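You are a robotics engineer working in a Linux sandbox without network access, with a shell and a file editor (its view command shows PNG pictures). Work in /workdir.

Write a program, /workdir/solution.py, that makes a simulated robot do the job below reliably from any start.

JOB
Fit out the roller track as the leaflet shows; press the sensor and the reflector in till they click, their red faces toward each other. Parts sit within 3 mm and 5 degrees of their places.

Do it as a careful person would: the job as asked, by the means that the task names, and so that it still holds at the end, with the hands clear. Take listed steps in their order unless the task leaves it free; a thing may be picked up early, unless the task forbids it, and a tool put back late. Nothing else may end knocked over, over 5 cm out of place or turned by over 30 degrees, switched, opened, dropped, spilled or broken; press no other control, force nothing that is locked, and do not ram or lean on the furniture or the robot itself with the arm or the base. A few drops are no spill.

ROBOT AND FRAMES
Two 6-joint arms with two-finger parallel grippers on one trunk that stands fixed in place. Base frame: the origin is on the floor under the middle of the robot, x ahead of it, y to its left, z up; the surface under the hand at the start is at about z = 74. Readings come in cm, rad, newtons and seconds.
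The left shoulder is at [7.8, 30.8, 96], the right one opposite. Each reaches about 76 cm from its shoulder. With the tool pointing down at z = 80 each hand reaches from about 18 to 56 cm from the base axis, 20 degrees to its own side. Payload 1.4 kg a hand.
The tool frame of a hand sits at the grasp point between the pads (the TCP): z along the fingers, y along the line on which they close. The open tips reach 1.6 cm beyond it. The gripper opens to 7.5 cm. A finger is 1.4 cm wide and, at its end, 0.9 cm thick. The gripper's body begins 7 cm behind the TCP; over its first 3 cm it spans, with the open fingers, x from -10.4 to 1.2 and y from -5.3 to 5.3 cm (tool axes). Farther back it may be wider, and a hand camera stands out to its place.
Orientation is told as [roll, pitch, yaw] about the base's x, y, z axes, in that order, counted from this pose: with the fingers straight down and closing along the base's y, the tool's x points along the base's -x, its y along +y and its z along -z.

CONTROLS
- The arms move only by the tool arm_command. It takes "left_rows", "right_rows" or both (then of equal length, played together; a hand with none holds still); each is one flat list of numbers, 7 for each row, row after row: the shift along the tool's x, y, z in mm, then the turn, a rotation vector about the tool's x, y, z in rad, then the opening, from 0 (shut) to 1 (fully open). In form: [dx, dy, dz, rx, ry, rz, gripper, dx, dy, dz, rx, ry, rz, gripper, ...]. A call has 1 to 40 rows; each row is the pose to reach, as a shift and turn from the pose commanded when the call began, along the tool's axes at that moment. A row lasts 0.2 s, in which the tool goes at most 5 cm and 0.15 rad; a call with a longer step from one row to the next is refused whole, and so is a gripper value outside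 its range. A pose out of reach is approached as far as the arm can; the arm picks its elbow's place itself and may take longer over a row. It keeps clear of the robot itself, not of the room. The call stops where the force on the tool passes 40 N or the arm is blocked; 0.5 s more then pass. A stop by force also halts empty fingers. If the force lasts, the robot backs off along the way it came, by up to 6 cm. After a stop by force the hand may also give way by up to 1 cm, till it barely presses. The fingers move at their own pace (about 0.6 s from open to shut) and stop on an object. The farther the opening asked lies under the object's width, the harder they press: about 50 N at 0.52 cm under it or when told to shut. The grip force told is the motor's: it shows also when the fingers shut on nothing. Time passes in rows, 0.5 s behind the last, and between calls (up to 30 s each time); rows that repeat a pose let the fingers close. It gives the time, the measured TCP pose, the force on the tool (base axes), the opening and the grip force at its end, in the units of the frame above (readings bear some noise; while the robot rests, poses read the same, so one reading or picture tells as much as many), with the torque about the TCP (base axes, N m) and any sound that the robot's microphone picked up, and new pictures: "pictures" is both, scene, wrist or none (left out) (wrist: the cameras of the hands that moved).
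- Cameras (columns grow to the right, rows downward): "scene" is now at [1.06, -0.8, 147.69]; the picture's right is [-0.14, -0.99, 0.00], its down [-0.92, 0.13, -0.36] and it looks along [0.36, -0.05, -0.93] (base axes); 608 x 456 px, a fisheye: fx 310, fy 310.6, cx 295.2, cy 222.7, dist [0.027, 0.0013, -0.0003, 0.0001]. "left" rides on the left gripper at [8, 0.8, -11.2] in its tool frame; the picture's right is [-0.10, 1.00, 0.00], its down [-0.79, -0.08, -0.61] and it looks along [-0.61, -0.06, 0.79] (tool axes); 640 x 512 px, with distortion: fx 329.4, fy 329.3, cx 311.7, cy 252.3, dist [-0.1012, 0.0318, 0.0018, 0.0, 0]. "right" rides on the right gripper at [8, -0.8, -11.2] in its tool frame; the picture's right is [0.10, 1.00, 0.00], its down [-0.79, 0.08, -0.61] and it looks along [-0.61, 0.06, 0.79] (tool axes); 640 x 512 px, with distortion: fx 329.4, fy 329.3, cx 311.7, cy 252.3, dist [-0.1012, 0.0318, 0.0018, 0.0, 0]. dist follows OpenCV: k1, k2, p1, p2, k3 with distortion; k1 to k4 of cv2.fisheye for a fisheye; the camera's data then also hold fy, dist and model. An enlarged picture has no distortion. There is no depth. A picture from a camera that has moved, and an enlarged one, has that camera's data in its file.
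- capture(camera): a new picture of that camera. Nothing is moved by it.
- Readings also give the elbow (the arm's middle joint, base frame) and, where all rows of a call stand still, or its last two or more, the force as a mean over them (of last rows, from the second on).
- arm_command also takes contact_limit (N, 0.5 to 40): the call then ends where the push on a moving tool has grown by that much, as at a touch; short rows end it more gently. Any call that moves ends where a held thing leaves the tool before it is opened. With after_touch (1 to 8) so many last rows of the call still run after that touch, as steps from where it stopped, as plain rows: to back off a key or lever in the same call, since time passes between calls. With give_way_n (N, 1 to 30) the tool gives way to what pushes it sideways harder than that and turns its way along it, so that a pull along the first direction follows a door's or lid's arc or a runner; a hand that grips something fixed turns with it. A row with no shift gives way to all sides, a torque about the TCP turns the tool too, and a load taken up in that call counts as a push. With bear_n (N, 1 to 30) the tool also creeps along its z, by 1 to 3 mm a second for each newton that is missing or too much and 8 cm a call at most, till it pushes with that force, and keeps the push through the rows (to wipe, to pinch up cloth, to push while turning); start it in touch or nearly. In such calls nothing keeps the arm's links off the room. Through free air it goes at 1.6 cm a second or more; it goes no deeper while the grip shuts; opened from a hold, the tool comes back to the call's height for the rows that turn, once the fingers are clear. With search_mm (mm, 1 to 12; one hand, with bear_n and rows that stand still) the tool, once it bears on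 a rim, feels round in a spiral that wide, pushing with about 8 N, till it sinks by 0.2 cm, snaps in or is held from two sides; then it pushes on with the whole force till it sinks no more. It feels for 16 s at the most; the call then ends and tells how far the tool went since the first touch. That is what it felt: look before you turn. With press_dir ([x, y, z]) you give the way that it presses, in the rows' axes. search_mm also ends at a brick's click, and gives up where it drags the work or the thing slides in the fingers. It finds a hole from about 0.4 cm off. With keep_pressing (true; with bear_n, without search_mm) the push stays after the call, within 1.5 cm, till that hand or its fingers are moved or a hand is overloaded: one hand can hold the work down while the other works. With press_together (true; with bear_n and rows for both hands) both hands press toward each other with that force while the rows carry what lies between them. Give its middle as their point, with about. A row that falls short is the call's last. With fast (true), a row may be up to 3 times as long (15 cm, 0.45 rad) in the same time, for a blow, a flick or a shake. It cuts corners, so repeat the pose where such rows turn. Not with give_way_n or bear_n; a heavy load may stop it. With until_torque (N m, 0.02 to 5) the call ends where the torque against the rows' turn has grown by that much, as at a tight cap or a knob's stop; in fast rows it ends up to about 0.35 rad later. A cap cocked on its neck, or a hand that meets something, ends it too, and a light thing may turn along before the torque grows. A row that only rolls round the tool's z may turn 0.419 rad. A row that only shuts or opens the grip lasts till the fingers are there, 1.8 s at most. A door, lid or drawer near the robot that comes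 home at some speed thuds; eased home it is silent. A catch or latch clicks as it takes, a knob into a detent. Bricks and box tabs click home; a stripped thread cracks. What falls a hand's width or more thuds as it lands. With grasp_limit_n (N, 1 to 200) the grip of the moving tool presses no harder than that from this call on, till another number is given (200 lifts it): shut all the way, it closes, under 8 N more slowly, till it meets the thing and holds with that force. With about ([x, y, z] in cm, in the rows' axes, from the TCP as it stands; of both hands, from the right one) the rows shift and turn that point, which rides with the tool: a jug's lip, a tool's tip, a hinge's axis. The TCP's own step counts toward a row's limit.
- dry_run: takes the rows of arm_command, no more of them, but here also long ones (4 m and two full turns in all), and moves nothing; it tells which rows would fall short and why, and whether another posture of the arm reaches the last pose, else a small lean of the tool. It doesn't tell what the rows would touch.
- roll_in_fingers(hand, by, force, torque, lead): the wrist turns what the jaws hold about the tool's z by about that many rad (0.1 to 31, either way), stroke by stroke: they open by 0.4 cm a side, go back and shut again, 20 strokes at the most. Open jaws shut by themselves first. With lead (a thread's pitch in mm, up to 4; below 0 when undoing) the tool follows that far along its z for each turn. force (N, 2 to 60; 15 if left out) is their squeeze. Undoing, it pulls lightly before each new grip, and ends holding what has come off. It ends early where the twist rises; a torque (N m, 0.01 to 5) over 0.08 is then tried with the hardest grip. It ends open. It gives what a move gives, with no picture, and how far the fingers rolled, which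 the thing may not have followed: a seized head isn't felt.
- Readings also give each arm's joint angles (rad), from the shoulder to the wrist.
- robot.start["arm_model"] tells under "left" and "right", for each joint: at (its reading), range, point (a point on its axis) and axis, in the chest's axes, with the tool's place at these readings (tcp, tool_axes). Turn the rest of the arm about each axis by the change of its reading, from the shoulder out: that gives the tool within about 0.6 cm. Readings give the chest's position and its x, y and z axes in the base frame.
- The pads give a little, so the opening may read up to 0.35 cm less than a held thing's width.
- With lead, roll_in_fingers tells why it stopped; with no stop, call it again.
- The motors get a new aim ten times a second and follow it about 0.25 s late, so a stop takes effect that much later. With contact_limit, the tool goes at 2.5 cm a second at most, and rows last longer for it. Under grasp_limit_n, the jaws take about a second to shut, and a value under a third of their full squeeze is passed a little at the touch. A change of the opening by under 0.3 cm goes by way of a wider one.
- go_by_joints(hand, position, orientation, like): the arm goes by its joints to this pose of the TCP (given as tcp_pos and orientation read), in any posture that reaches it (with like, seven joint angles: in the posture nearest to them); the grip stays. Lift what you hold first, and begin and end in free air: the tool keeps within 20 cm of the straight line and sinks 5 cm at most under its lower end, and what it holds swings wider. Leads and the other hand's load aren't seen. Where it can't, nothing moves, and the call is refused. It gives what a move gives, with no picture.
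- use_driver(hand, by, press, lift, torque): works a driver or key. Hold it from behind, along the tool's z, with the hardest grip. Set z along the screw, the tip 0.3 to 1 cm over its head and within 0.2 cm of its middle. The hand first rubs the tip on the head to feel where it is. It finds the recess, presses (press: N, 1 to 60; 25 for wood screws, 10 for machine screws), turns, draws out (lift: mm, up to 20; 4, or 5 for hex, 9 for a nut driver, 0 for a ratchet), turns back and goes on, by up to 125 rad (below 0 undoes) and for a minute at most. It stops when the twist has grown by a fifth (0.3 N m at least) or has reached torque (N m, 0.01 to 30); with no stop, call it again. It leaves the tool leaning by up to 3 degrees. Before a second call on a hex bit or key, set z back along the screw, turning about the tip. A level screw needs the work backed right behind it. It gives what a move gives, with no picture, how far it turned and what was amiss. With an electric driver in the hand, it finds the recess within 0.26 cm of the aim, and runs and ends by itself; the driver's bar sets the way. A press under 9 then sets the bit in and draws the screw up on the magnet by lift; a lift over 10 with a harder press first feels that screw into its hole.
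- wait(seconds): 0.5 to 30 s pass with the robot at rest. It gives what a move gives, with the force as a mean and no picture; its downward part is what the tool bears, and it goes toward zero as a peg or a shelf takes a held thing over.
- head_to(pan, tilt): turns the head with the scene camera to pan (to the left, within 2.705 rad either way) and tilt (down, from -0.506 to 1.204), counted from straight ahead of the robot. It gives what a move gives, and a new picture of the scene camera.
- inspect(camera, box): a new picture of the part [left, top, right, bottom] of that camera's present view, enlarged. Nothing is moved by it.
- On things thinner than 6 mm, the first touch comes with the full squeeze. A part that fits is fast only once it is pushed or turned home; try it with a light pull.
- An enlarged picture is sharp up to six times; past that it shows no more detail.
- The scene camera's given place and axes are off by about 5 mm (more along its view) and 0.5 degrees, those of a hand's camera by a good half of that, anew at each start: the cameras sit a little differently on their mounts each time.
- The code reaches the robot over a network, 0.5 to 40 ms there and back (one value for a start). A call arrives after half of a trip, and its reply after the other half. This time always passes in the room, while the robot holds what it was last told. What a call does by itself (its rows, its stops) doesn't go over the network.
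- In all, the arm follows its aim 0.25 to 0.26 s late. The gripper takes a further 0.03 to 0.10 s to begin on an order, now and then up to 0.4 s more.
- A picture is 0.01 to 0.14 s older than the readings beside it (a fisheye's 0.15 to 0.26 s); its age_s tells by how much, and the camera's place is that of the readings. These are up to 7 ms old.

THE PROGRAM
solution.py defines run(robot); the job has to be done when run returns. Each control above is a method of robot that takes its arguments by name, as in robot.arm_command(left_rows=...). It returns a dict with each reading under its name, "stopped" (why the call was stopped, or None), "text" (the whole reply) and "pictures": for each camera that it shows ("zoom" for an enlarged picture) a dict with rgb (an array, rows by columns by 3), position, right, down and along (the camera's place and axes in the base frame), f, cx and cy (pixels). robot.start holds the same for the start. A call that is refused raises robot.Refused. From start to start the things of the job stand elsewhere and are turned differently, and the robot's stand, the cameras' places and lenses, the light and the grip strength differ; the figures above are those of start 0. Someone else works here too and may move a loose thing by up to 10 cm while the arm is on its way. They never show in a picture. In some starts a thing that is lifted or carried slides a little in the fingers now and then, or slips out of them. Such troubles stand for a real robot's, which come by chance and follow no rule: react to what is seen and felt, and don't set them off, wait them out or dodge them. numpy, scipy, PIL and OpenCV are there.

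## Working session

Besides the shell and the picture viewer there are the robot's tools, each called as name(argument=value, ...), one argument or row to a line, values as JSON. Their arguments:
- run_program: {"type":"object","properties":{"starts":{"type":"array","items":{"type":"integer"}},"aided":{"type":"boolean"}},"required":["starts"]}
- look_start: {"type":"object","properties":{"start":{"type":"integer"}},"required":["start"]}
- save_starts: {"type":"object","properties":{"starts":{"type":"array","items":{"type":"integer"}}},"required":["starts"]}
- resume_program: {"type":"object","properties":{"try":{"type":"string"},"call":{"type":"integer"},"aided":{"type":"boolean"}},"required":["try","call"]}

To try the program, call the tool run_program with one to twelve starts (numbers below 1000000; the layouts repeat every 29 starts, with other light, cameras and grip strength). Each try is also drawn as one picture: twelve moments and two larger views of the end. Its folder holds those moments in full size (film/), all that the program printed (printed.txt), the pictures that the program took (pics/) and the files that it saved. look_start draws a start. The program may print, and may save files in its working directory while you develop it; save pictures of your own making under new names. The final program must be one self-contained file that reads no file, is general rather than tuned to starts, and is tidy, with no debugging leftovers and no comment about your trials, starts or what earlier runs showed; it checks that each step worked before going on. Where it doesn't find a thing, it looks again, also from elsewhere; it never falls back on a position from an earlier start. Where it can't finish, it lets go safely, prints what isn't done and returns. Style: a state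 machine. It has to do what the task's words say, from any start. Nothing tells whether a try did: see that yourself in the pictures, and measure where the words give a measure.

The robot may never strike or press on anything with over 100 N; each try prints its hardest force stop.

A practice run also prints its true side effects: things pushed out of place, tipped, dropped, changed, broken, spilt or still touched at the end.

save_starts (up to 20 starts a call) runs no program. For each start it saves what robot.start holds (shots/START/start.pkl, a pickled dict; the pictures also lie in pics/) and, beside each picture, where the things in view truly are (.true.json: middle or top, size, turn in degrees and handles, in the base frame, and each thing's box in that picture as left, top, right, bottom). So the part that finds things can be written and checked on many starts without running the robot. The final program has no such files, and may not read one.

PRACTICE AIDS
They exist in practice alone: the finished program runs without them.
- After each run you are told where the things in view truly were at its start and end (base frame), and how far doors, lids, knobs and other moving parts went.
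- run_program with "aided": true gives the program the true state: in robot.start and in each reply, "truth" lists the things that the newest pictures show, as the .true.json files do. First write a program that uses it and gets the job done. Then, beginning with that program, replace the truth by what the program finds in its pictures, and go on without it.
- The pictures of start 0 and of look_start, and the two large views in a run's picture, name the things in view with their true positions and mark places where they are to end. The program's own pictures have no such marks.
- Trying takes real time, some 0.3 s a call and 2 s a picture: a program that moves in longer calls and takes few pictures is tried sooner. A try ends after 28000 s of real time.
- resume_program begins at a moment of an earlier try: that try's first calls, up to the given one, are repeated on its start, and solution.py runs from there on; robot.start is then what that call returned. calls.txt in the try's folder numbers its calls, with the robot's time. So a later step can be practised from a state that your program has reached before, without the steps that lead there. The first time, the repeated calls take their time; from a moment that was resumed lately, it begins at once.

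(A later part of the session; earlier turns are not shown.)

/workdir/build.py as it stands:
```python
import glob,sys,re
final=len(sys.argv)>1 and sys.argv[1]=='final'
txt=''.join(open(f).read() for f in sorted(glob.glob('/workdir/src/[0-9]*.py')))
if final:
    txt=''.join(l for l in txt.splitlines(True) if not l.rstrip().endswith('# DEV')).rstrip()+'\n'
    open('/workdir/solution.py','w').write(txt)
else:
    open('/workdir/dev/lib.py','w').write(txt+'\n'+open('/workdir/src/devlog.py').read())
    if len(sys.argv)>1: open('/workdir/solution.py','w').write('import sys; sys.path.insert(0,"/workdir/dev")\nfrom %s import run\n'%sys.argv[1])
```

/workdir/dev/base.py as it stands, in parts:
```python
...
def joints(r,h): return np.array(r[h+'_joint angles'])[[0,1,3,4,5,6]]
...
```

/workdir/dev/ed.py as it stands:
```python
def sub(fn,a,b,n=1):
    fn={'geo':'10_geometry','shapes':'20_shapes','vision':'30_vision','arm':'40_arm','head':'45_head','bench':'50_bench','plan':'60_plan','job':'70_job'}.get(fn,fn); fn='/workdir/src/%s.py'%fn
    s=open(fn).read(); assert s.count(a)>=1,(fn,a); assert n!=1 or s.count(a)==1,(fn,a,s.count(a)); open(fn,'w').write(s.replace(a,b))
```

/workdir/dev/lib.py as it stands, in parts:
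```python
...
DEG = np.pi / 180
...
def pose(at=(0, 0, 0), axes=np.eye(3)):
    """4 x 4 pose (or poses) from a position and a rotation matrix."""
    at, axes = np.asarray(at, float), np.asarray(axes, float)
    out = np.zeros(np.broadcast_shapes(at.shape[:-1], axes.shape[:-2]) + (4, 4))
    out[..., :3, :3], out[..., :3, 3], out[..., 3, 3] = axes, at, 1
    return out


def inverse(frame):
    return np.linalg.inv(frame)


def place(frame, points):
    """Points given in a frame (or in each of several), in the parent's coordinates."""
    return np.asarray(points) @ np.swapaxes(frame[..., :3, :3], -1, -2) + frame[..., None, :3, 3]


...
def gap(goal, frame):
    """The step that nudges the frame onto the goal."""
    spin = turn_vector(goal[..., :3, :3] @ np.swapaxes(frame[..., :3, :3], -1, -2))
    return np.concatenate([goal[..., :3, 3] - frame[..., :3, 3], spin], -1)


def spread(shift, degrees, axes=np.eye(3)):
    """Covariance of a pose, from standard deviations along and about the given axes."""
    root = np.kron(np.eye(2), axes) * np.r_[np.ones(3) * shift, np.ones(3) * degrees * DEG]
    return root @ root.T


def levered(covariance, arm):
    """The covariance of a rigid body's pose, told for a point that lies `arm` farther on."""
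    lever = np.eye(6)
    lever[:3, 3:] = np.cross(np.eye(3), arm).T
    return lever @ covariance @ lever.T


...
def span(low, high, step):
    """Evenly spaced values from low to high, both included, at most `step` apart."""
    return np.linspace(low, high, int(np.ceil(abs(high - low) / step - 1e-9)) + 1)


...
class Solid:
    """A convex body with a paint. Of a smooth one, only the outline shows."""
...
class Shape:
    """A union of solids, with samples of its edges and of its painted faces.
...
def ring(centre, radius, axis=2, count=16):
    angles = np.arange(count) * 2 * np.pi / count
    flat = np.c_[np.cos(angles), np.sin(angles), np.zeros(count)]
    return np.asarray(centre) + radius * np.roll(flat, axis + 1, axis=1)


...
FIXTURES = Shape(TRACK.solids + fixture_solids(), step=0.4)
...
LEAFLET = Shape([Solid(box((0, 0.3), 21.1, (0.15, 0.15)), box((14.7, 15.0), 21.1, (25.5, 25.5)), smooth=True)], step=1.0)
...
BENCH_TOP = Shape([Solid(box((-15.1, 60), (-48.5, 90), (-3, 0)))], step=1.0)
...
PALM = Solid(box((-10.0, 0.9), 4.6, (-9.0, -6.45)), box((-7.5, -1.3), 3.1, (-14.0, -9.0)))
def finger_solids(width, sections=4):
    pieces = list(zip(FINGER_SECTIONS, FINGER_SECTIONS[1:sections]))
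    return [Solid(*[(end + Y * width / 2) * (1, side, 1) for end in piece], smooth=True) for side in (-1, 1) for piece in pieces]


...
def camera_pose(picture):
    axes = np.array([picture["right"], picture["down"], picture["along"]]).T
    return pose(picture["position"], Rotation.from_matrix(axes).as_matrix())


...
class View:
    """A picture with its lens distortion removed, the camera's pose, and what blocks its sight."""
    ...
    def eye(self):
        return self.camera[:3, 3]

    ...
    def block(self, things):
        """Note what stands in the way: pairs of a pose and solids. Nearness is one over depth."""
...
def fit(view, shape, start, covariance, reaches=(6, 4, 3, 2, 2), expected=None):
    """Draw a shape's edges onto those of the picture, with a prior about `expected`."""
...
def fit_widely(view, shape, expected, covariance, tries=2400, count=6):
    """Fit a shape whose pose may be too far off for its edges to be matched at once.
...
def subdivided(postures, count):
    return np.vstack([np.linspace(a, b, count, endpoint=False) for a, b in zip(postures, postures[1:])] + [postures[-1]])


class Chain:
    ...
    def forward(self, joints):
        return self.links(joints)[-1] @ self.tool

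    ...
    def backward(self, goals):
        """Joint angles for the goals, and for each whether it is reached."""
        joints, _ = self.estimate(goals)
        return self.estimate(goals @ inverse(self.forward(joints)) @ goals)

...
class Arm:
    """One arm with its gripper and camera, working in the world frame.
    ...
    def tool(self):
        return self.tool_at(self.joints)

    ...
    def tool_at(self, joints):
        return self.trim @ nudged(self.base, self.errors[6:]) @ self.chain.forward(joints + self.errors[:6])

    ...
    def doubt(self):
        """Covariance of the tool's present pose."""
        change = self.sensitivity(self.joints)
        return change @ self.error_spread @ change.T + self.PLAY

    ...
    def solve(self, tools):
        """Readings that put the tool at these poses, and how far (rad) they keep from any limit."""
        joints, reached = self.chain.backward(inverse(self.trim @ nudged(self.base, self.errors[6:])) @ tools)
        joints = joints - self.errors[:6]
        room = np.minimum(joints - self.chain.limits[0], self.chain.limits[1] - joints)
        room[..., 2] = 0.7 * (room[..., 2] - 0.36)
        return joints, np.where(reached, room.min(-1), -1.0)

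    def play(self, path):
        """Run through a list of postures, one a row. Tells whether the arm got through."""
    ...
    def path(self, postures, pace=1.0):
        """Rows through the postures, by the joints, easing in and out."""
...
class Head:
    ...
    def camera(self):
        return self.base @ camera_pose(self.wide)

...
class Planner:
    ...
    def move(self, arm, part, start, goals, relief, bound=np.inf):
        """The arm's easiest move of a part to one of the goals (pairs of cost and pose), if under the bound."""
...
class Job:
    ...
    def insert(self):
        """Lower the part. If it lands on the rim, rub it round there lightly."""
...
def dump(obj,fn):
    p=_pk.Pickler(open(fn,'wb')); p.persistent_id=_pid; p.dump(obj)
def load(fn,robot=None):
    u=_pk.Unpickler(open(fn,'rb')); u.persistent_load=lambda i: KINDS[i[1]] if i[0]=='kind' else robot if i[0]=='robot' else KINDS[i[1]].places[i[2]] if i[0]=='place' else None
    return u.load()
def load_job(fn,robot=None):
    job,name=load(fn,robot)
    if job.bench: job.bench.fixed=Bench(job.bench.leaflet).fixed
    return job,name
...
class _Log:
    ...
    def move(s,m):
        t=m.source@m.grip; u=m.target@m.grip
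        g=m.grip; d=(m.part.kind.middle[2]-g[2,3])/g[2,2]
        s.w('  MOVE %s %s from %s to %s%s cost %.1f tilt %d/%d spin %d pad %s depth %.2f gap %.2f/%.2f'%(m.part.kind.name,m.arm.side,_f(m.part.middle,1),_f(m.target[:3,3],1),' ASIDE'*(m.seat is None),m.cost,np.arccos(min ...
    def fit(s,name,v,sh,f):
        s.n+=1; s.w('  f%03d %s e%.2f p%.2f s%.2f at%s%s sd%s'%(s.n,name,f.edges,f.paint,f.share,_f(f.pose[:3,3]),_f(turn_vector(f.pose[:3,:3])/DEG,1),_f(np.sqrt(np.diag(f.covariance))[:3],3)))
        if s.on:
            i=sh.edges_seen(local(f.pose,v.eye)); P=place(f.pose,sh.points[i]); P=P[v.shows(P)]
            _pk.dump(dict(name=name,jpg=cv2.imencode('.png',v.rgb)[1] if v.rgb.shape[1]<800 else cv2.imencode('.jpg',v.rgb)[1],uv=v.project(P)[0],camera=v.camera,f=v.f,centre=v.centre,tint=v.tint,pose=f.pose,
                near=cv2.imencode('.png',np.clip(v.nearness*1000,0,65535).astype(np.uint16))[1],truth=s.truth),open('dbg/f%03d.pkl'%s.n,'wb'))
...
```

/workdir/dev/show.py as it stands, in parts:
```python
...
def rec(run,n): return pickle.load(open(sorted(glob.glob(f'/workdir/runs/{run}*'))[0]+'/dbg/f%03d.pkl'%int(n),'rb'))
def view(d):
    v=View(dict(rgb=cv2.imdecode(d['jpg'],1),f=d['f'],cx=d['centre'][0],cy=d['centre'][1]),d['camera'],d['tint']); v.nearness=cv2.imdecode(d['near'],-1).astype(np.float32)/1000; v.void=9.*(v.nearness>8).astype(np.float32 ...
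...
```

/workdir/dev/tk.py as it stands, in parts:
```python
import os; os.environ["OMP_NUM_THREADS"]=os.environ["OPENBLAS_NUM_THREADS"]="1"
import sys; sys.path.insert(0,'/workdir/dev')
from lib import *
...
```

```bash
cd /workdir/dev; cat > /tmp/q.py <<'E'
import sys; sys.path.insert(0,'/workdir/dev')
from tk import *
D=pickle.load(open('/workdir/runs/025_start8/ring.pkl','rb'))
orb=cv2.SIFT_create(600); bf=cv2.BFMatcher()
for name in 'ABC':
    R=[d for d in D if d[0]==name]; m=np.zeros((512,640),np.uint8); m[:200]=255
    k1,d1=orb.detectAndCompute(R[-1][2],m)
    for d in R:
        k0,d0=orb.detectAndCompute(d[2],m)
        ms=[a for a,b in bf.knnMatch(d0,d1,2) if a.distance<.7*b.distance]
        sh=np.median([np.subtract(k0[a.queryIdx].pt,k1[a.trainIdx].pt) for a in ms],0)
        print(name,d[1],'age',d[3].get('age_s'),'shift px',sh,len(ms),'cam',np.round(d[3]['position'],2),np.round(d[3]['along'],3),d[4])
E
python /tmp/q.py
```

```text
A None age 0.044 shift px [18.75 38.02] 118 cam [36.56  9.68 94.11] [ 0.94  0.35 -0.03] None
A None age 0.03 shift px [18.71 39.1 ] 107 cam [36.47  9.56 93.86] [ 0.94  0.35 -0.03] None
A None age 0.051 shift px [15.69 31.34] 130 cam [36.56  9.69 94.05] [ 0.94  0.35 -0.03] None
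A None age 0.027 shift px [ 6.18 12.23] 159 cam [36.73  9.89 94.44] [ 0.94  0.35 -0.01] None
A None age 0.028 shift px [3.95 7.6 ] 179 cam [36.68  9.81 94.26] [ 0.94  0.35 -0.02] None
A None age 0.028 shift px [3.98 7.86] 180 cam [36.55  9.65 94.  ] [ 0.94  0.35 -0.03] None
A None age 0.038 shift px [2.56 5.43] 166 cam [36.56  9.66 94.04] [ 0.94  0.35 -0.03] None
A None age 0.038 shift px [0.73 1.8 ] 167 cam [36.61  9.75 94.16] [ 0.94  0.35 -0.02] None
A None age 0.038 shift px [0.22 0.84] 173 cam [36.62  9.75 94.18] [ 0.94  0.35 -0.02] None
A None age 0.048 shift px [0.21 0.8 ] 179 cam [36.62  9.75 94.18] [ 0.94  0.35 -0.02] None
A None age 0.045 shift px [0.15 0.61] 192 cam [36.63  9.76 94.19] [ 0.94  0.35 -0.02] None
A None age 0.053 shift px [0.09 0.4 ] 188 cam [36.63  9.76 94.2 ] [ 0.94  0.35 -0.02] None
A None age 0.05 shift px [0.05 0.19] 200 cam [36.63  9.76 94.21] [ 0.94  0.35 -0.02] None
A None age 0.034 shift px [0. 0.] 283 cam [36.64  9.76 94.21] [ 0.94  0.35 -0.02] None
B None age 0.027 shift px [  1.53 -49.56] 90 cam [ 45.99 -19.73  98.53] [ 0.75  0.22 -0.62] None
B None age 0.047 shift px [  1.48 -51.31] 93 cam [ 45.94 -19.75  98.35] [ 0.74  0.22 -0.63] None
B None age 0.024 shift px [  1.06 -51.47] 90 cam [ 46.02 -19.7   98.79] [ 0.75  0.22 -0.62] None
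B None age 0.024 shift px [  0.87 -51.32] 94 cam [ 46.12 -19.73  99.02] [ 0.76  0.22 -0.61] None
B None age 0.034 shift px [  1.18 -51.06] 92 cam [ 46.22 -19.69  99.2 ] [ 0.77  0.22 -0.6 ] None
B None age 0.054 shift px [  1.33 -46.71] 94 cam [ 46.23 -19.69  99.21] [ 0.77  0.22 -0.6 ] None
B None age 0.055 shift px [  1.45 -39.39] 105 cam [ 46.22 -19.69  99.19] [ 0.77  0.22 -0.6 ] None
B None age 0.045 shift px [  0.99 -32.59] 103 cam [ 46.22 -19.7   99.19] [ 0.77  0.22 -0.6 ] None
B None age 0.045 shift px [  1.07 -26.19] 102 cam [ 46.22 -19.7   99.19] [ 0.77  0.22 -0.6 ] None
B None age 0.032 shift px [  0.64 -18.03] 120 cam [ 46.22 -19.7   99.2 ] [ 0.77  0.22 -0.6 ] None
B None age 0.029 shift px [-0.05 -0.26] 146 cam [ 46.16 -19.7   99.06] [ 0.77  0.22 -0.6 ] None
B None age 0.036 shift px [-0.03 -0.17] 160 cam [ 46.16 -19.7   99.05] [ 0.77  0.22 -0.6 ] None
B None age 0.03 shift px [-0.01 -0.09] 169 cam [ 46.16 -19.7   99.05] [ 0.77  0.22 -0.6 ] None
B None age 0.027 shift px [0. 0.] 206 cam [ 46.16 -19.7   99.05] [ 0.77  0.22 -0.6 ] None
C None age 0.041 shift px [-2.77 30.69] 127 cam [ 45.19 -18.03 101.78] [ 0.87  0.13 -0.48] None
C None age 0.041 shift px [-2.48 28.67] 131 cam [ 45.13 -18.05 101.67] [ 0.86  0.13 -0.48] None
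C None age 0.041 shift px [-2.05 24.7 ] 141 cam [ 45.12 -18.05 101.65] [ 0.86  0.13 -0.49] None
C None age 0.042 shift px [-1.62 18.17] 147 cam [ 45.13 -18.05 101.66] [ 0.86  0.13 -0.48] None
C None age 0.042 shift px [-0.88 10.97] 145 cam [ 45.14 -18.04 101.68] [ 0.87  0.13 -0.48] None
C None age 0.042 shift px [-0.24  4.31] 177 cam [ 45.16 -18.01 101.76] [ 0.87  0.13 -0.48] None
C None age 0.042 shift px [0.04 0.75] 190 cam [ 45.2  -18.03 101.81] [ 0.87  0.13 -0.48] None
C None age 0.052 shift px [0.05 0.59] 189 cam [ 45.2  -18.03 101.81] [ 0.87  0.13 -0.48] None
C None age 0.029 shift px [0.06 0.55] 195 cam [ 45.2  -18.03 101.81] [ 0.87  0.13 -0.48] None
C None age 0.049 shift px [0.06 0.51] 193 cam [ 45.2  -18.03 101.82] [ 0.87  0.13 -0.48] None
C None age 0.046 shift px [0.05 0.38] 191 cam [ 45.2  -18.03 101.82] [ 0.87  0.13 -0.48] None
C None age 0.043 shift px [0.04 0.25] 199 cam [ 45.21 -18.03 101.82] [ 0.87  0.13 -0.48] None
C None age 0.041 shift px [0.02 0.13] 203 cam [ 45.21 -18.02 101.83] [ 0.87  0.13 -0.48] None
C None age 0.038 shift px [0. 0.] 241 cam [ 45.21 -18.02 101.83] [ 0.87  0.13 -0.48] None
```

```bash
cd /workdir/dev; cat > /tmp/q.py <<'E'
import sys; sys.path.insert(0,'/workdir/dev')
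from tk import *
D=pickle.load(open('/workdir/runs/025_start8/ring.pkl','rb'))
job,_=load_job(sorted(glob.glob('/workdir/runs/024_start8/dbg/s*_choose.pkl'))[2]); arm=job.arms[1]; arm.trim=np.eye(4)
sol=list(FIXTURES.solids)+[Solid(place(job.bench.leaflet,s.corners),smooth=True) for s in LEAFLET.solids]
S=Shape(sol,step=.4)
st=pickle.load(open('/workdir/shots/8/start.pkl','rb')); m0=inverse(arm.chain.forward(Arm(type('R',(),{'start':st}),'right').joints))@camera_pose(st['pictures']['right'])
ims=[]
for name in 'BCA':
    R=[d for d in D if d[0]==name]; W=np.eye(4); prev=None
    for k,d in list(enumerate(R))[::-1]:
        p=dict(d[3],rgb=d[2]); q=arm.chain.backward(camera_pose(p)@inverse(m0))[0]; tool=arm.tool_at(q) if prev is None else prev
        v=View(p,tool@arm.mount); v.block([(tool,finger_solids(7.5)+[PALM])])
        f=fit_widely(v,S,np.eye(4),levered(spread(.8,2),-tool[:3,3]),2500,3); prev=inverse(f.pose)@tool
        print(name,k,'e%.2f'%f.edges,'read',q[1:4]/DEG,'true',arm.solve(prev)[0][1:4]/DEG,'gap',gap(prev,arm.tool_at(q))*[1,1,1,57,57,57])
E
python /tmp/q.py
```

```text
B 13 e0.69 read [68.65 13.77 82.46] true [57.28 37.22 70.12] gap [-0.91 -0.19 -0.48  0.02 -0.25  0.13]
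B 12 e0.69 read [68.64 13.77 82.45] true [57.24 37.3  70.07] gap [-0.91 -0.19 -0.49  0.04 -0.26  0.14]
B 11 e0.69 read [68.64 13.77 82.45] true [57.26 37.25 70.09] gap [-0.9  -0.19 -0.48  0.03 -0.26  0.14]
B 10 e0.69 read [68.63 13.77 82.45] true [57.25 37.25 70.08] gap [-0.9  -0.19 -0.49  0.03 -0.26  0.14]
B 9 e0.69 read [68.4  13.77 82.26] true [57.41 35.34 70.23] gap [-0.45 -0.03  0.1   0.31 -1.41  0.14]
B 8 e0.66 read [68.41 13.77 82.25] true [57.4  34.62 70.18] gap [-0.2   0.04  0.48  0.52 -2.15  0.15]
B 7 e0.63 read [68.41 13.77 82.27] true [57.48 33.89 70.28] gap [-0.01  0.08  0.79  0.69 -2.71  0.15]
B 6 e0.53 read [68.41 13.77 82.25] true [62.17 22.18 77.84] gap [ 0.11 -0.28  1.86 -0.22 -2.37 -0.44]
B 5 e0.65 read [68.37 13.77 82.22] true [58.51 29.61 72.81] gap [ 0.36 -0.61  1.8   0.7  -3.34 -0.05]
B 4 e0.64 read [68.39 13.77 82.25] true [58.1  30.16 72.18] gap [ 0.5  -0.63  1.97  0.91 -3.83  0.03]
B 3 e0.62 read [67.28 16.66 81.05] true [58.18 29.96 72.29] gap [ 0.66 -0.57  2.28  1.08 -4.39  0.02]
B 2 e0.63 read [69.15 13.77 83.03] true [58.21 29.9  72.33] gap [ 0.9  -0.57  2.71  1.33 -5.31  0.  ]
B 1 e0.62 read [68.23 17.1  81.67] true [58.62 28.94 72.96] gap [ 1.11 -0.42  3.43  1.49 -6.25 -0.05]
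B 0 e0.63 read [67.45 17.99 80.91] true [58.12 30.18 72.24] gap [ 0.95 -0.53  3.    1.42 -5.59  0.05]
C 13 e0.69 read [53.19 35.21 68.7 ] true [49.28 42.3  65.53] gap [-0.57 -1.04  0.02 -0.01  0.16 -0.14]
C 12 e0.71 read [53.2  35.18 68.72] true [48.03 45.41 63.12] gap [-0.51 -1.27 -0.32  0.56 -0.14  0.17]
C 11 e0.71 read [53.19 35.24 68.69] true [48.01 45.53 63.02] gap [-0.51 -1.25 -0.34  0.57 -0.16  0.18]
C 10 e0.72 read [53.15 35.31 68.67] true [49.21 42.48 65.42] gap [-0.56 -1.06  0.    0.02  0.15 -0.12]
C 9 e0.70 read [53.17 35.28 68.69] true [49.26 42.39 65.5 ] gap [-0.56 -1.05  0.01 -0.01  0.16 -0.13]
C 8 e0.71 read [53.16 35.33 68.66] true [48.04 45.47 63.09] gap [-0.5  -1.25 -0.33  0.55 -0.15  0.17]
C 7 e0.71 read [53.16 35.32 68.67] true [47.99 45.59 63.  ] gap [-0.5  -1.26 -0.34  0.58 -0.16  0.17]
C 6 e0.71 read [53.17 35.31 68.67] true [48.   45.59 63.01] gap [-0.51 -1.26 -0.35  0.57 -0.15  0.17]
C 5 e0.70 read [53.16 35.48 68.68] true [48.22 45.39 63.39] gap [-0.55 -1.24 -0.4   0.4   0.04  0.13]
C 4 e0.55 read [53.29 35.51 68.8 ] true [50.3  41.1  66.82] gap [-0.63 -0.93 -0.11 -0.31  0.65 -0.22]
C 3 e0.51 read [53.28 35.58 68.8 ] true [49.28 45.31 63.93] gap [-1.03  0.03 -1.07 -1.18  0.29 -0.61]
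C 2 e0.60 read [53.31 35.58 68.85] true [50.4  42.77 66.32] gap [-1.1  -0.27 -0.99 -0.52  1.62 -0.14]
C 1 e0.68 read [53.26 35.59 68.79] true [49.11 46.19 63.97] gap [-1.18 -0.6  -1.51 -0.1   1.76  0.22]
C 0 e0.69 read [53.2  35.34 68.7 ] true [49.07 46.46 63.93] gap [-1.35 -0.65 -1.81 -0.27  2.3   0.19]
A 13 e0.54 read [51.28 52.57 29.58] true [50.82 54.32 28.45] gap [-0.05 -0.18 -0.51 -0.01  0.53  0.84]
A 12 e0.53 read [51.28 52.57 29.6 ] true [50.04 55.51 28.48] gap [-1.58  0.51 -0.25 -1.34 -1.36 -1.12]
A 11 e0.54 read [51.29 52.56 29.61] true [50.47 54.56 29.3 ] gap [-1.67  0.63 -0.19 -1.52 -1.36 -1.42]
A 10 e0.57 read [51.31 52.55 29.62] true [50.66 54.15 29.65] gap [-1.66  0.65 -0.18 -1.55 -1.3  -1.48]
A 9 e0.62 read [51.28 52.62 29.59] true [50.76 53.94 29.81] gap [-1.65  0.67 -0.17 -1.57 -1.27 -1.51]
A 8 e0.61 read [51.29 52.61 29.6 ] true [50.73 54.01 29.76] gap [-1.65  0.67 -0.17 -1.56 -1.28 -1.5 ]
A 7 e0.61 read [51.29 52.64 29.59] true [50.81 53.92 29.91] gap [-1.64  0.64 -0.2  -1.63 -1.19 -1.49]
A 6 e0.59 read [51.21 53.05 29.5 ] true [51.05 53.62 30.47] gap [-1.64  0.66 -0.22 -1.77 -1.01 -1.55]
A 5 e0.59 read [51.24 53.07 29.51] true [51.06 53.78 30.52] gap [-1.65  0.6  -0.3  -1.87 -0.89 -1.53]
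A 4 e0.60 read [51.37 52.31 29.62] true [51.   53.93 30.41] gap [-1.78  0.43 -0.7  -2.26 -0.56 -1.53]
A 3 e0.58 read [51.35 51.97 29.67] true [47.74 63.17 22.53] gap [-2.2  -0.17 -1.95 -2.17 -1.98 -0.7 ]
A 2 e0.50 read [51.36 52.75 29.71] true [50.09 58.43 28.91] gap [-2.33 -0.22 -2.13 -3.42  0.32 -1.63]
A 1 e0.40 read [51.2  53.44 29.53] true [47.5  65.53 23.16] gap [-2.64 -0.61 -2.66 -2.86 -0.81 -0.87]
A 0 e0.47 read [51.2  52.91 29.59] true [48.97 62.66 25.13] gap [-2.11 -0.75 -3.12 -3.25  0.43 -0.74]
```

```bash
cd /workdir; cat > dev/ring.py <<'E'
from lib import *
import pickle,time
def run(robot):
    out=[]
    arms=[Arm(robot,s) for s in ('left','right')]
    for a in arms: a.play(a.path([a.aim,a.PARKED]))
    a=arms[1]
    def Q(e): return np.array([20,66-0.5*e,e,88-0.5*e-4,95,3])*DEG
    def cap(): return robot.capture(camera='right')['pictures']['right']['rgb']
    def trial(e0,e1,n):
        a.play(a.path([a.aim,Q(e0)],.5)); robot.wait(seconds=2.5)
        a.play(np.linspace(Q(e0),Q(e1),n+1)[1:]); r0=dict(a.reply); p0=cap(); r1=robot.wait(seconds=.5); p1=cap(); r2=robot.wait(seconds=2.5); p2=cap()
        out.append((e0,e1,n,p0,p1,p2,[np.array(r['right_joint angles'])[[1,3,4]]/DEG for r in (r0,r2)],a.joints[1:4]/DEG,r0['stopped']))
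    try:
        a.play(a.path([a.aim,np.array([20,20,80,60,90,0])*DEG]))
        for e0,e1 in ((22,42),(42,22),(30,50),(50,30),(40,60),(60,40),(55,75)):
            for n in (3,8,20): trial(e0,e1,n)
    finally: pickle.dump(out,open('ring.pkl','wb'))
E
cat > dev/ring2.py <<'E'
from tk import *
D=pickle.load(open(sorted(glob.glob('/workdir/runs/*/ring.pkl'))[-1],'rb'))
orb=cv2.SIFT_create(600); bf=cv2.BFMatcher(); m=np.zeros((512,640),np.uint8); m[:200]=255
def sh(a,b):
    (k0,d0),(k1,d1)=(orb.detectAndCompute(x,m) for x in (a,b))
    ms=[a for a,b in bf.knnMatch(d0,d1,2) if a.distance<.7*b.distance]
    return np.median([np.subtract(k0[a.queryIdx].pt,k1[a.trainIdx].pt) for a in ms],0)[1]
for d in D: print(d[:3],'%.1f %.1f'%(sh(d[3],d[5]),sh(d[4],d[5])),d[6][0].round(1),d[6][1].round(1),d[7].round(1),d[8])
E
```

```text
(no output)
```

run_program(
  starts=[8],
)

```text
start 8: the program ran to its end; ended at 255 s after 171 calls; force stops 0; side effects: none; picture: runs/026_start8/film.png
truly, at the start (base frame, cm): steel roller middle [34.1, 11.3, 75.1], turned 2.0 degrees; steel roller middle [37.1, 41.4, 75.1], turned 88.0 degrees; brake roller middle [63.5, 22.1, 75.1], turned -134.0 degrees; steel roller middle [47.7, 37.8, 75.6], turned 9.0 degrees; steel roller middle [53.4, 25.5, 75.7], turned -17.0 degrees; brake roller middle [43.1, -6.9, 75.9], turned 171.0 degrees; steel roller middle [47.3, 14.2, 75.1], turned 107.0 degrees; side guide middle [47.0, -31.4, 74.9], turned 0.0 degrees; side guide middle [58.5, -38.8, 74.9], turned -8.0 degrees; end stop middle [54.7, -44.8, 77.6], turned -90.0 degrees; light sensor middle [38.5, -36.4, 76.1], turned -170.0 degrees; reflector middle [55.8, -16.1, 76.4], turned 101.0 degrees; blanking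 block middle [28.5, -70.0, 75.7], turned -90.0 degrees; solenoid valve middle [18.5, -70.0, 76.3], turned -90.0 degrees; solenoid valve middle [38.5, -74.0, 76.3], turned -90.0 degrees; solenoid valve middle [28.5, -78.0, 76.3], turned -90.0 degrees
truly, at the end (base frame, cm): steel roller middle [34.1, 11.3, 75.1], turned 2.0 degrees; steel roller middle [37.1, 41.4, 75.1], turned 88.0 degrees; brake roller middle [63.5, 22.1, 75.1], turned -134.0 degrees; steel roller middle [47.7, 37.8, 75.6], turned 9.0 degrees; steel roller middle [53.4, 25.5, 75.7], turned -17.0 degrees; brake roller middle [43.1, -6.9, 75.9], turned 171.0 degrees; steel roller middle [47.3, 14.2, 75.1], turned 107.0 degrees; side guide middle [47.0, -31.4, 74.9], turned 0.0 degrees; side guide middle [58.5, -38.8, 74.9], turned -8.0 degrees; end stop middle [54.7, -44.8, 77.6], turned -90.0 degrees; light sensor middle [38.5, -36.4, 76.1], turned -170.0 degrees; reflector middle [55.8, -16.1, 76.4], turned 101.0 degrees; leaflet middle [68.6, -7.5, 87.3], turned -90.0 degrees; pallet box middle [40.5, 55.8, 75.8], turned -90.0 degrees; pallet box middle [40.5, 61.0, 75.8], turned -90.0 degrees; pallet box middle [40.5, 50.6, 75.8], turned -90.0 degrees
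```

```bash
cd /workdir/dev; python ring2.py
```

```text
(22, 42, 3) 63.1 27.4 [44.5 42.8 61.7] [43.6 43.6 61.9] [44.6 42.4 62. ] None
(22, 42, 8) 37.3 1.0 [45.5 43.5 63. ] [45.4 43.3 62.9] [45.5 43.3 63.1] None
(22, 42, 20) -0.1 -0.0 [45.3 42.1 63. ] [45.4 42.1 63. ] [45.4 41.9 63.1] None
(42, 22, 3) -64.3 -30.0 [54.9 23.  73.2] [56.  22.7 73.1] [55.  22.7 73.4] None
(42, 22, 8) -45.8 -0.3 [55.5 22.  73.5] [55.4 22.2 73.4] [55.8 21.3 73.9] None
(42, 22, 20) -3.4 -0.4 [55.  21.7 73.3] [55.  22.  73.3] [55.1 21.7 73.4] None
(30, 50, 3) 28.6 0.9 [41.4 50.4 58.6] [41.4 51.1 58.6] [41.4 50.4 58.6] None
(30, 50, 8) -0.3 -0.1 [41.2 50.  58.9] [41.3 50.  58.9] [41.2 50.1 58.8] None
(30, 50, 20) -0.8 -0.0 [41.7 49.3 59.4] [41.7 49.5 59.4] [41.8 49.1 59.6] None
(50, 30, 3) -27.8 -0.5 [50.9 30.3 69.6] [50.9 29.3 69.7] [51.1 29.8 70. ] None
(50, 30, 8) -1.8 -0.7 [51.  29.1 69.5] [51.  28.9 69.4] [50.7 29.5 69.2] None
(50, 30, 20) 0.0 0.0 [50.3 31.  68.5] [50.3 31.  68.5] [50.2 31.  68.5] None
(40, 60, 3) 0.5 0.0 [36.5 60.1 53.9] [36.5 60.1 53.9] [36.5 60.  54. ] None
(40, 60, 8) -0.1 -0.1 [36.4 59.9 54. ] [36.4 60.  54. ] [36.3 60.  54. ] None
(40, 60, 20) -0.1 -0.1 [36.5 59.8 54.2] [36.5 59.8 54.2] [36.5 59.6 54.3] None
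(60, 40, 3) -0.4 -0.3 [45.5 40.  63.8] [45.5 40.  63.8] [45.6 39.7 64. ] None
(60, 40, 8) 1.3 0.1 [45.3 41.1 63.4] [45.4 40.9 63.5] [45.2 41.3 63.3] None
(60, 40, 20) 0.2 0.1 [45.5 40.5 63.7] [45.5 40.5 63.7] [45.5 40.4 63.8] None
(55, 75, 3) -0.7 -0.2 [28.8 74.8 46.6] [28.8 74.8 46.6] [28.8 74.7 46.6] None
(55, 75, 8) -0.1 -0.1 [29.1 74.6 46.7] [29.1 74.6 46.7] [29.1 74.5 46.8] None
(55, 75, 20) -0.1 -0.1 [28.8 74.9 46.7] [28.8 74.9 46.7] [28.8 75.  46.7] None
```

```bash
cd /workdir
cat dev/ed.py; cd dev; cat > /tmp/e1.py <<'E'
import sys; sys.path.insert(0,'/workdir/dev')
from ed import sub
sub('arm','''def subdivided(postures, count):
    return np.vstack([np.linspace(a, b, count, endpoint=False) for a, b in zip(postures, postures[1:])] + [postures[-1]])
''','''def subdivided(postures, count):
    return np.vstack([np.linspace(a, b, count, endpoint=False) for a, b in zip(postures, postures[1:])] + [postures[-1]])


def resampled(postures, efforts, shares):
    """The postures at these shares of the way, given the effort of each step from one to the next."""
    marks = np.r_[0, np.cumsum(efforts + 1e-9)]
    return np.stack([np.interp(shares * marks[-1], marks, column) for column in postures.T], -1)
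''')
sub('arm','''        """Run through a list of postures, one a row. Tells whether the arm got through."""
        for first in range(0, len(path), 40):
            piece = np.asarray(path[first:first + 40])
''','''        """Run through a list of postures, one a row. Tells whether the arm got through.

        A nearly straight elbow is moved more slowly, or the hand would stray from its readings.
        """
        path = np.vstack([self.aim, path])
        efforts = np.maximum(1, np.abs(np.diff(4.0 / np.maximum(path[:, 2], 0.3) ** 2)))
        path = resampled(path, efforts, span(0, efforts.sum(), 1)[1:] / efforts.sum())
        for first in range(0, len(path), 40):
            piece = path[first:first + 40]
''')
sub('arm','''        effort = np.maximum(np.linalg.norm(steps[:, :3], axis=1) / 4.2, np.linalg.norm(steps[:, 3:], axis=1) / 0.125)
        effort = np.r_[0, np.cumsum(np.maximum(effort, np.abs(np.diff(fine, axis=0)).max(1) / 0.15) + 1e-9)] / pace
        count = int(effort[-1]) + 3
        speeds = np.minimum(1, (np.minimum(np.arange(count), np.arange(count)[::-1]) + 1) / 3)
        marks = np.cumsum(speeds) / speeds.sum() * effort[-1]
        return np.stack([np.interp(marks, effort, column) for column in fine.T], -1)
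''','''        efforts = np.max([np.linalg.norm(steps[:, :3], axis=1) / 4.2, np.linalg.norm(steps[:, 3:], axis=1) / 0.125,
                          np.abs(np.diff(fine, axis=0)).max(1) / 0.15], axis=0)
        rows = np.arange(int(efforts.sum() / pace) + 3)
        speeds = np.minimum(3, np.minimum(rows, rows[::-1]) + 1)
        return resampled(fine, efforts, np.cumsum(speeds) / speeds.sum())
''')
sub('bench','''class Bench:
    """What is known to stand on the bench."""
''','''@functools.lru_cache(maxsize=1)
def fitted_track(seats):
    """The fixtures together with the bodies of seated parts, given as pairs of kind and position."""
    return Shape(FIXTURES.solids + [Solid(kind.body + at, smooth=kind.rolls) for kind, at in seats], step=0.4)


class Bench:
    """What is known to stand on the bench."""
''')
sub('bench','''    def explain(self, view):
        shapes = [(np.eye(4), FIXTURES), (np.eye(4), BENCH_TOP), (self.leaflet, LEAFLET)]
''','''    def landmarks(self):
        return fitted_track(tuple((part.kind, tuple(part.seat[:3, 3])) for part in self.parts if part.seat is not None))

    def explain(self, view):
        shapes = [(np.eye(4), self.landmarks()), (np.eye(4), BENCH_TOP), (self.leaflet, LEAFLET)]
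''')
E
python /tmp/e1.py; cd ..; python build.py; cd dev; cat > replay.py <<'E'
# iterate over logged fits of a run together with the job state that preceded them
from tk import *
from show import rec, view
import re
def fits(run,want):
    d=sorted(glob.glob(f'/workdir/runs/{run}'))[0]; st=None; L=open(d+'/log.txt').read().split('\n')
    for i,l in enumerate(L):
        if l.startswith('=='): p=l.split(); st=(p[1],int(p[3]))
        m=re.match(r'  f(\d+) (\S+)',l)
        if m and want(int(m[1]),m[2],st[0],l): yield int(m[1]),st[0],load_job(d+'/dbg/s%04d_%s.pkl'%(st[1],st[0]))[0],rec(run,m[1]),l,L[i+1]
E
cat > /tmp/q.py <<'E'
import sys; sys.path.insert(0,'/workdir/dev')
from replay import *
for run,lo in (('024_start8',168),('024_start1',176),('024_start12',160)):
  for n,st,job,d,l,nx in fits(run,lambda n,k,s,l:k=='locate' and n>=lo and s not in('look_around','tell_face')):
    arm=job.move.arm; v=view(d); tool=v.camera@inverse(arm.mount); doubt=levered(1.5*arm.doubt(),-tool[:3,3])
    t=time.time(); S=job.bench.landmarks(); t1=time.time()
    a=fit_widely(v,S,np.eye(4),doubt,600,2); t2=time.time()
    b=fit(v,FIXTURES,a.pose,a.covariance+levered(spread(.06,.15),-tool[:3,3]),(2,2))
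    g=lambda P: gap(inverse(P)@tool,tool)[:3]
    print(n,st,nx.split()[1:3],'old',l.split()[2:5:2],g(d['pose']),'| a e%.2f s%.2f'%(a.edges,a.share),g(a.pose),'| b e%.2f s%.2f'%(b.edges,b.share),g(b.pose),'%.1f %.1f'%(t1-t,t2-t1))
E
python /tmp/q.py
```

```text
def sub(fn,a,b,n=1):
    fn={'geo':'10_geometry','shapes':'20_shapes','vision':'30_vision','arm':'40_arm','head':'45_head','bench':'50_bench','plan':'60_plan','job':'70_job'}.get(fn,fn); fn='/workdir/src/%s.py'%fn
    s=open(fn).read(); assert s.count(a)>=1,(fn,a); assert n!=1 or s.count(a)==1,(fn,a,s.count(a)); open(fn,'w').write(s.replace(a,b))
168 grasp ['part', 'sensor'] old ['e0.66', 's0.13'] [-0.05  0.01  0.02] | a e0.66 s0.14 [-0.05  0.01  0.02] | b e0.65 s0.13 [-0.05  0.02  0.02] 0.7 0.2
170 align ['held', 'sensor'] old ['e0.69', 's0.34'] [ 0.15  0.02 -0.02] | a e0.70 s0.43 [0.16 0.02 0.06] | b e0.67 s0.35 [0.17 0.02 0.05] 0.0 0.2
172 align ['held', 'sensor'] old ['e0.70', 's0.30'] [ 0.04 -0.05 -0.03] | a e0.73 s0.39 [ 0.05 -0.06  0.05] | b e0.68 s0.31 [ 0.05 -0.05  0.02] 0.0 0.3
174 insert ['held', 'sensor'] old ['e0.67', 's0.25'] [0.01 0.04 0.04] | a e0.70 s0.33 [0.   0.04 0.09] | b e0.66 s0.26 [0.   0.04 0.09] 0.0 0.2
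176 check ['part', 'sensor'] old ['e0.70', 's0.36'] [ 0.    0.   -0.05] | a e0.71 s0.49 [0.03 0.   0.02] | b e0.69 s0.38 [ 0.02  0.01 -0.02] 0.0 0.3
178 approach ['part', 'reflector'] old ['e0.37', 's0.03'] [0.37 0.18 0.27] | a e0.66 s0.05 [0.29 0.15 0.46] | b e0.37 s0.03 [0.31 0.15 0.45] 0.8 0.2
180 grasp ['part', 'reflector'] old ['e0.15', 's0.05'] [-0.18  0.07 -0.17] | a e0.17 s0.15 [-0.41  0.24 -0.08] | b e0.13 s0.05 [-0.41  0.23 -0.08] 0.0 0.2
182 approach ['part', 'reflector'] old ['e0.21', 's0.07'] [-0.53  0.01 -0.2 ] | a e0.15 s0.10 [-0.49  0.03 -0.29] | b e0.18 s0.06 [-0.49  0.04 -0.3 ] 0.0 0.2
193 approach ['part', 'reflector'] old ['e0.68', 's0.06'] [ 0.   -0.1  -0.01] | a e0.66 s0.18 [-0.05 -0.17 -0.03] | b e0.64 s0.07 [-0.04 -0.15 -0.08] 0.0 0.2
195 grasp ['part', 'reflector'] old ['e0.50', 's0.03'] [-0.03  0.   -0.1 ] | a e0.55 s0.09 [ 0.16 -0.06 -0.09] | b e0.29 s0.03 [ 0.16 -0.07 -0.1 ] 0.0 0.2
198 approach ['part', 'reflector'] old ['e0.67', 's0.22'] [-0.05 -0.14 -0.14] | a e0.73 s0.42 [ 0.04 -0.1  -0.11] | b e0.64 s0.24 [ 0.05 -0.14 -0.08] 0.0 0.2
176 approach ['part', 'sensor'] old ['e0.63', 's0.19'] [-0.03  0.15 -0.01] | a e0.64 s0.26 [-0.09  0.07  0.01] | b e0.62 s0.19 [-0.08  0.11  0.01] 0.8 0.2
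178 grasp ['part', 'sensor'] old ['e0.60', 's0.17'] [ 0.    0.01 -0.04] | a e0.60 s0.24 [-0.02  0.01 -0.07] | b e0.59 s0.17 [-0.01  0.01 -0.05] 0.0 0.2
180 align ['held', 'sensor'] old ['e0.65', 's0.36'] [ 0.06 -0.02 -0.01] | a e0.68 s0.46 [ 0.09 -0.01  0.04] | b e0.64 s0.37 [ 0.07 -0.01  0.01] 0.0 0.2
182 align ['held', 'sensor'] old ['e0.63', 's0.33'] [-0.01  0.01 -0.02] | a e0.67 s0.43 [0.02 0.03 0.05] | b e0.62 s0.34 [0.   0.02 0.01] 0.0 0.2
184 insert ['held', 'sensor'] old ['e0.62', 's0.28'] [-0.03  0.05  0.03] | a e0.64 s0.37 [0.01 0.06 0.07] | b e0.61 s0.28 [-0.02  0.06  0.05] 0.0 0.2
186 check ['part', 'sensor'] old ['e0.67', 's0.34'] [-0.05  0.03 -0.04] | a e0.66 s0.50 [-0.02  0.03 -0.  ] | b e0.63 s0.38 [-0.05  0.03 -0.02] 0.0 0.2
188 approach ['part', 'reflector'] old ['e0.61', 's0.17'] [-0.07  0.08  0.05] | a e0.61 s0.21 [-0.07  0.08  0.04] | b e0.61 s0.17 [-0.07  0.07  0.05] 0.8 0.2
190 grasp ['part', 'reflector'] old ['e0.54', 's0.16'] [-0.    0.01  0.07] | a e0.53 s0.20 [-0.    0.01  0.07] | b e0.53 s0.16 [-0.01  0.01  0.08] 0.0 0.2
192 align ['held', 'reflector'] old ['e0.54', 's0.06'] [-0.13 -0.12 -0.09] | a e0.61 s0.15 [-0.15 -0.17 -0.08] | b e0.48 s0.07 [-0.14 -0.16 -0.09] 0.0 0.2
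194 align ['held', 'reflector'] old ['e0.48', 's0.05'] [-0.11  0.04  0.  ] | a e0.59 s0.14 [-0.1   0.05  0.04] | b e0.39 s0.05 [-0.11  0.05  0.03] 0.0 0.2
196 insert ['held', 'reflector'] old ['e0.38', 's0.04'] [ 0.12 -0.02  0.03] | a e0.56 s0.13 [ 0.06 -0.07  0.08] | b e0.31 s0.04 [ 0.07 -0.04  0.06] 0.0 0.2
198 check ['part', 'reflector'] old ['e0.51', 's0.05'] [-0.04 -0.01 -0.02] | a e0.60 s0.13 [ 0.01 -0.03  0.04] | b e0.33 s0.06 [ 0.01 -0.02  0.02] 0.0 0.2
160 align ['held', 'end'] old ['e0.67', 's0.21'] [-0.03 -0.03 -0.06] | a e0.68 s0.34 [-0.07 -0.05 -0.03] | b e0.66 s0.22 [-0.04 -0.04 -0.05] 0.7 0.2
162 insert ['held', 'end'] old ['e0.68', 's0.20'] [ 0.01 -0.02  0.08] | a e0.64 s0.29 [-0.01 -0.03  0.11] | b e0.68 s0.21 [ 0.01 -0.02  0.09] 0.0 0.2
164 check ['part', 'end'] old ['e0.68', 's0.23'] [-0.04  0.07 -0.03] | a e0.69 s0.37 [-0.09  0.06 -0.01] | b e0.67 s0.25 [-0.06  0.06 -0.01] 0.0 0.2
166 approach ['part', 'sensor'] old ['e0.43', 's0.02'] [-0.24  0.19 -0.22] | a e0.00 s0.00 [0. 0. 0.] | b e0.10 s0.01 [ 0.01  0.01 -0.  ] 0.8 0.0
168 grasp ['part', 'sensor'] old ['e0.57', 's0.05'] [-0.16  0.13 -0.34] | a e0.00 s0.00 [0. 0. 0.] | b e0.14 s0.04 [-0.03  0.01 -0.02] 0.0 0.0
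170 align ['held', 'sensor'] old ['e0.58', 's0.18'] [-0.04  0.05 -0.01] | a e0.58 s0.24 [ 0.01  0.07 -0.02] | b e0.58 s0.18 [ 0.01  0.07 -0.02] 0.0 0.2
172 align ['held', 'sensor'] old ['e0.66', 's0.24'] [-0.01 -0.06 -0.09] | a e0.66 s0.27 [-0.02 -0.05 -0.09] | b e0.66 s0.24 [-0.01 -0.05 -0.09] 0.0 0.2
174 insert ['held', 'sensor'] old ['e0.62', 's0.18'] [-0.12 -0.14 -0.01] | a e0.61 s0.21 [-0.12 -0.14 -0.01] | b e0.62 s0.18 [-0.12 -0.13 -0.01] 0.0 0.2
176 check ['part', 'sensor'] old ['e0.66', 's0.26'] [0.01 0.04 0.01] | a e0.66 s0.31 [0.01 0.04 0.  ] | b e0.66 s0.26 [0.01 0.04 0.01] 0.0 0.2
178 approach ['part', 'sensor'] old ['e0.71', 's0.15'] [ 0.08 -0.24  0.16] | a e0.72 s0.15 [ 0.08 -0.22  0.15] | b e0.72 s0.15 [ 0.1  -0.23  0.19] 0.0 0.2
181 grasp ['part', 'sensor'] old ['e0.68', 's0.16'] [ 0.08 -0.03 -0.06] | a e0.68 s0.16 [ 0.08 -0.01 -0.04] | b e0.68 s0.16 [ 0.08 -0.05 -0.06] 0.0 0.2
183 align ['held', 'sensor'] old ['e0.71', 's0.16'] [0.15 0.14 0.01] | a e0.66 s0.27 [ 0.04  0.13 -0.06] | b e0.69 s0.16 [ 0.08  0.13 -0.03] 0.0 0.2
185 align ['held', 'sensor'] old ['e0.76', 's0.13'] [-0.02  0.01 -0.02] | a e0.67 s0.22 [-0.12  0.   -0.07] | b e0.70 s0.14 [-0.09  0.01 -0.05] 0.0 0.2
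187 check ['part', 'sensor'] old ['e0.77', 's0.12'] [-0.03 -0.01 -0.01] | a e0.78 s0.22 [-0.05  0.01 -0.07] | b e0.76 s0.14 [-0.06  0.   -0.03] 0.0 0.2
189 approach ['part', 'reflector'] old ['e0.73', 's0.41'] [0.03 0.03 0.11] | a e0.72 s0.62 [0.03 0.03 0.05] | b e0.73 s0.44 [0.03 0.03 0.09] 0.7 0.3
191 grasp ['part', 'reflector'] old ['e0.66', 's0.34'] [ 0.04  0.05 -0.03] | a e0.69 s0.54 [ 0.04  0.05 -0.06] | b e0.66 s0.36 [ 0.04  0.05 -0.04] 0.0 0.2
193 align ['held', 'reflector'] old ['e0.72', 's0.06'] [-0.1  -0.08  0.05] | a e0.70 s0.16 [-0.18 -0.1   0.11] | b e0.70 s0.07 [-0.15 -0.1   0.1 ] 0.0 0.2
195 align ['held', 'reflector'] old ['e0.66', 's0.07'] [ 0.01 -0.02 -0.03] | a e0.66 s0.18 [-0.05 -0.02  0.01] | b e0.64 s0.07 [-0.02 -0.02 -0.01] 0.0 0.2
197 check ['part', 'reflector'] old ['e0.65', 's0.06'] [-0.02  0.03  0.03] | a e0.67 s0.20 [-0.08  0.03  0.01] | b e0.65 s0.08 [-0.04  0.02 -0.  ] 0.0 0.2
```

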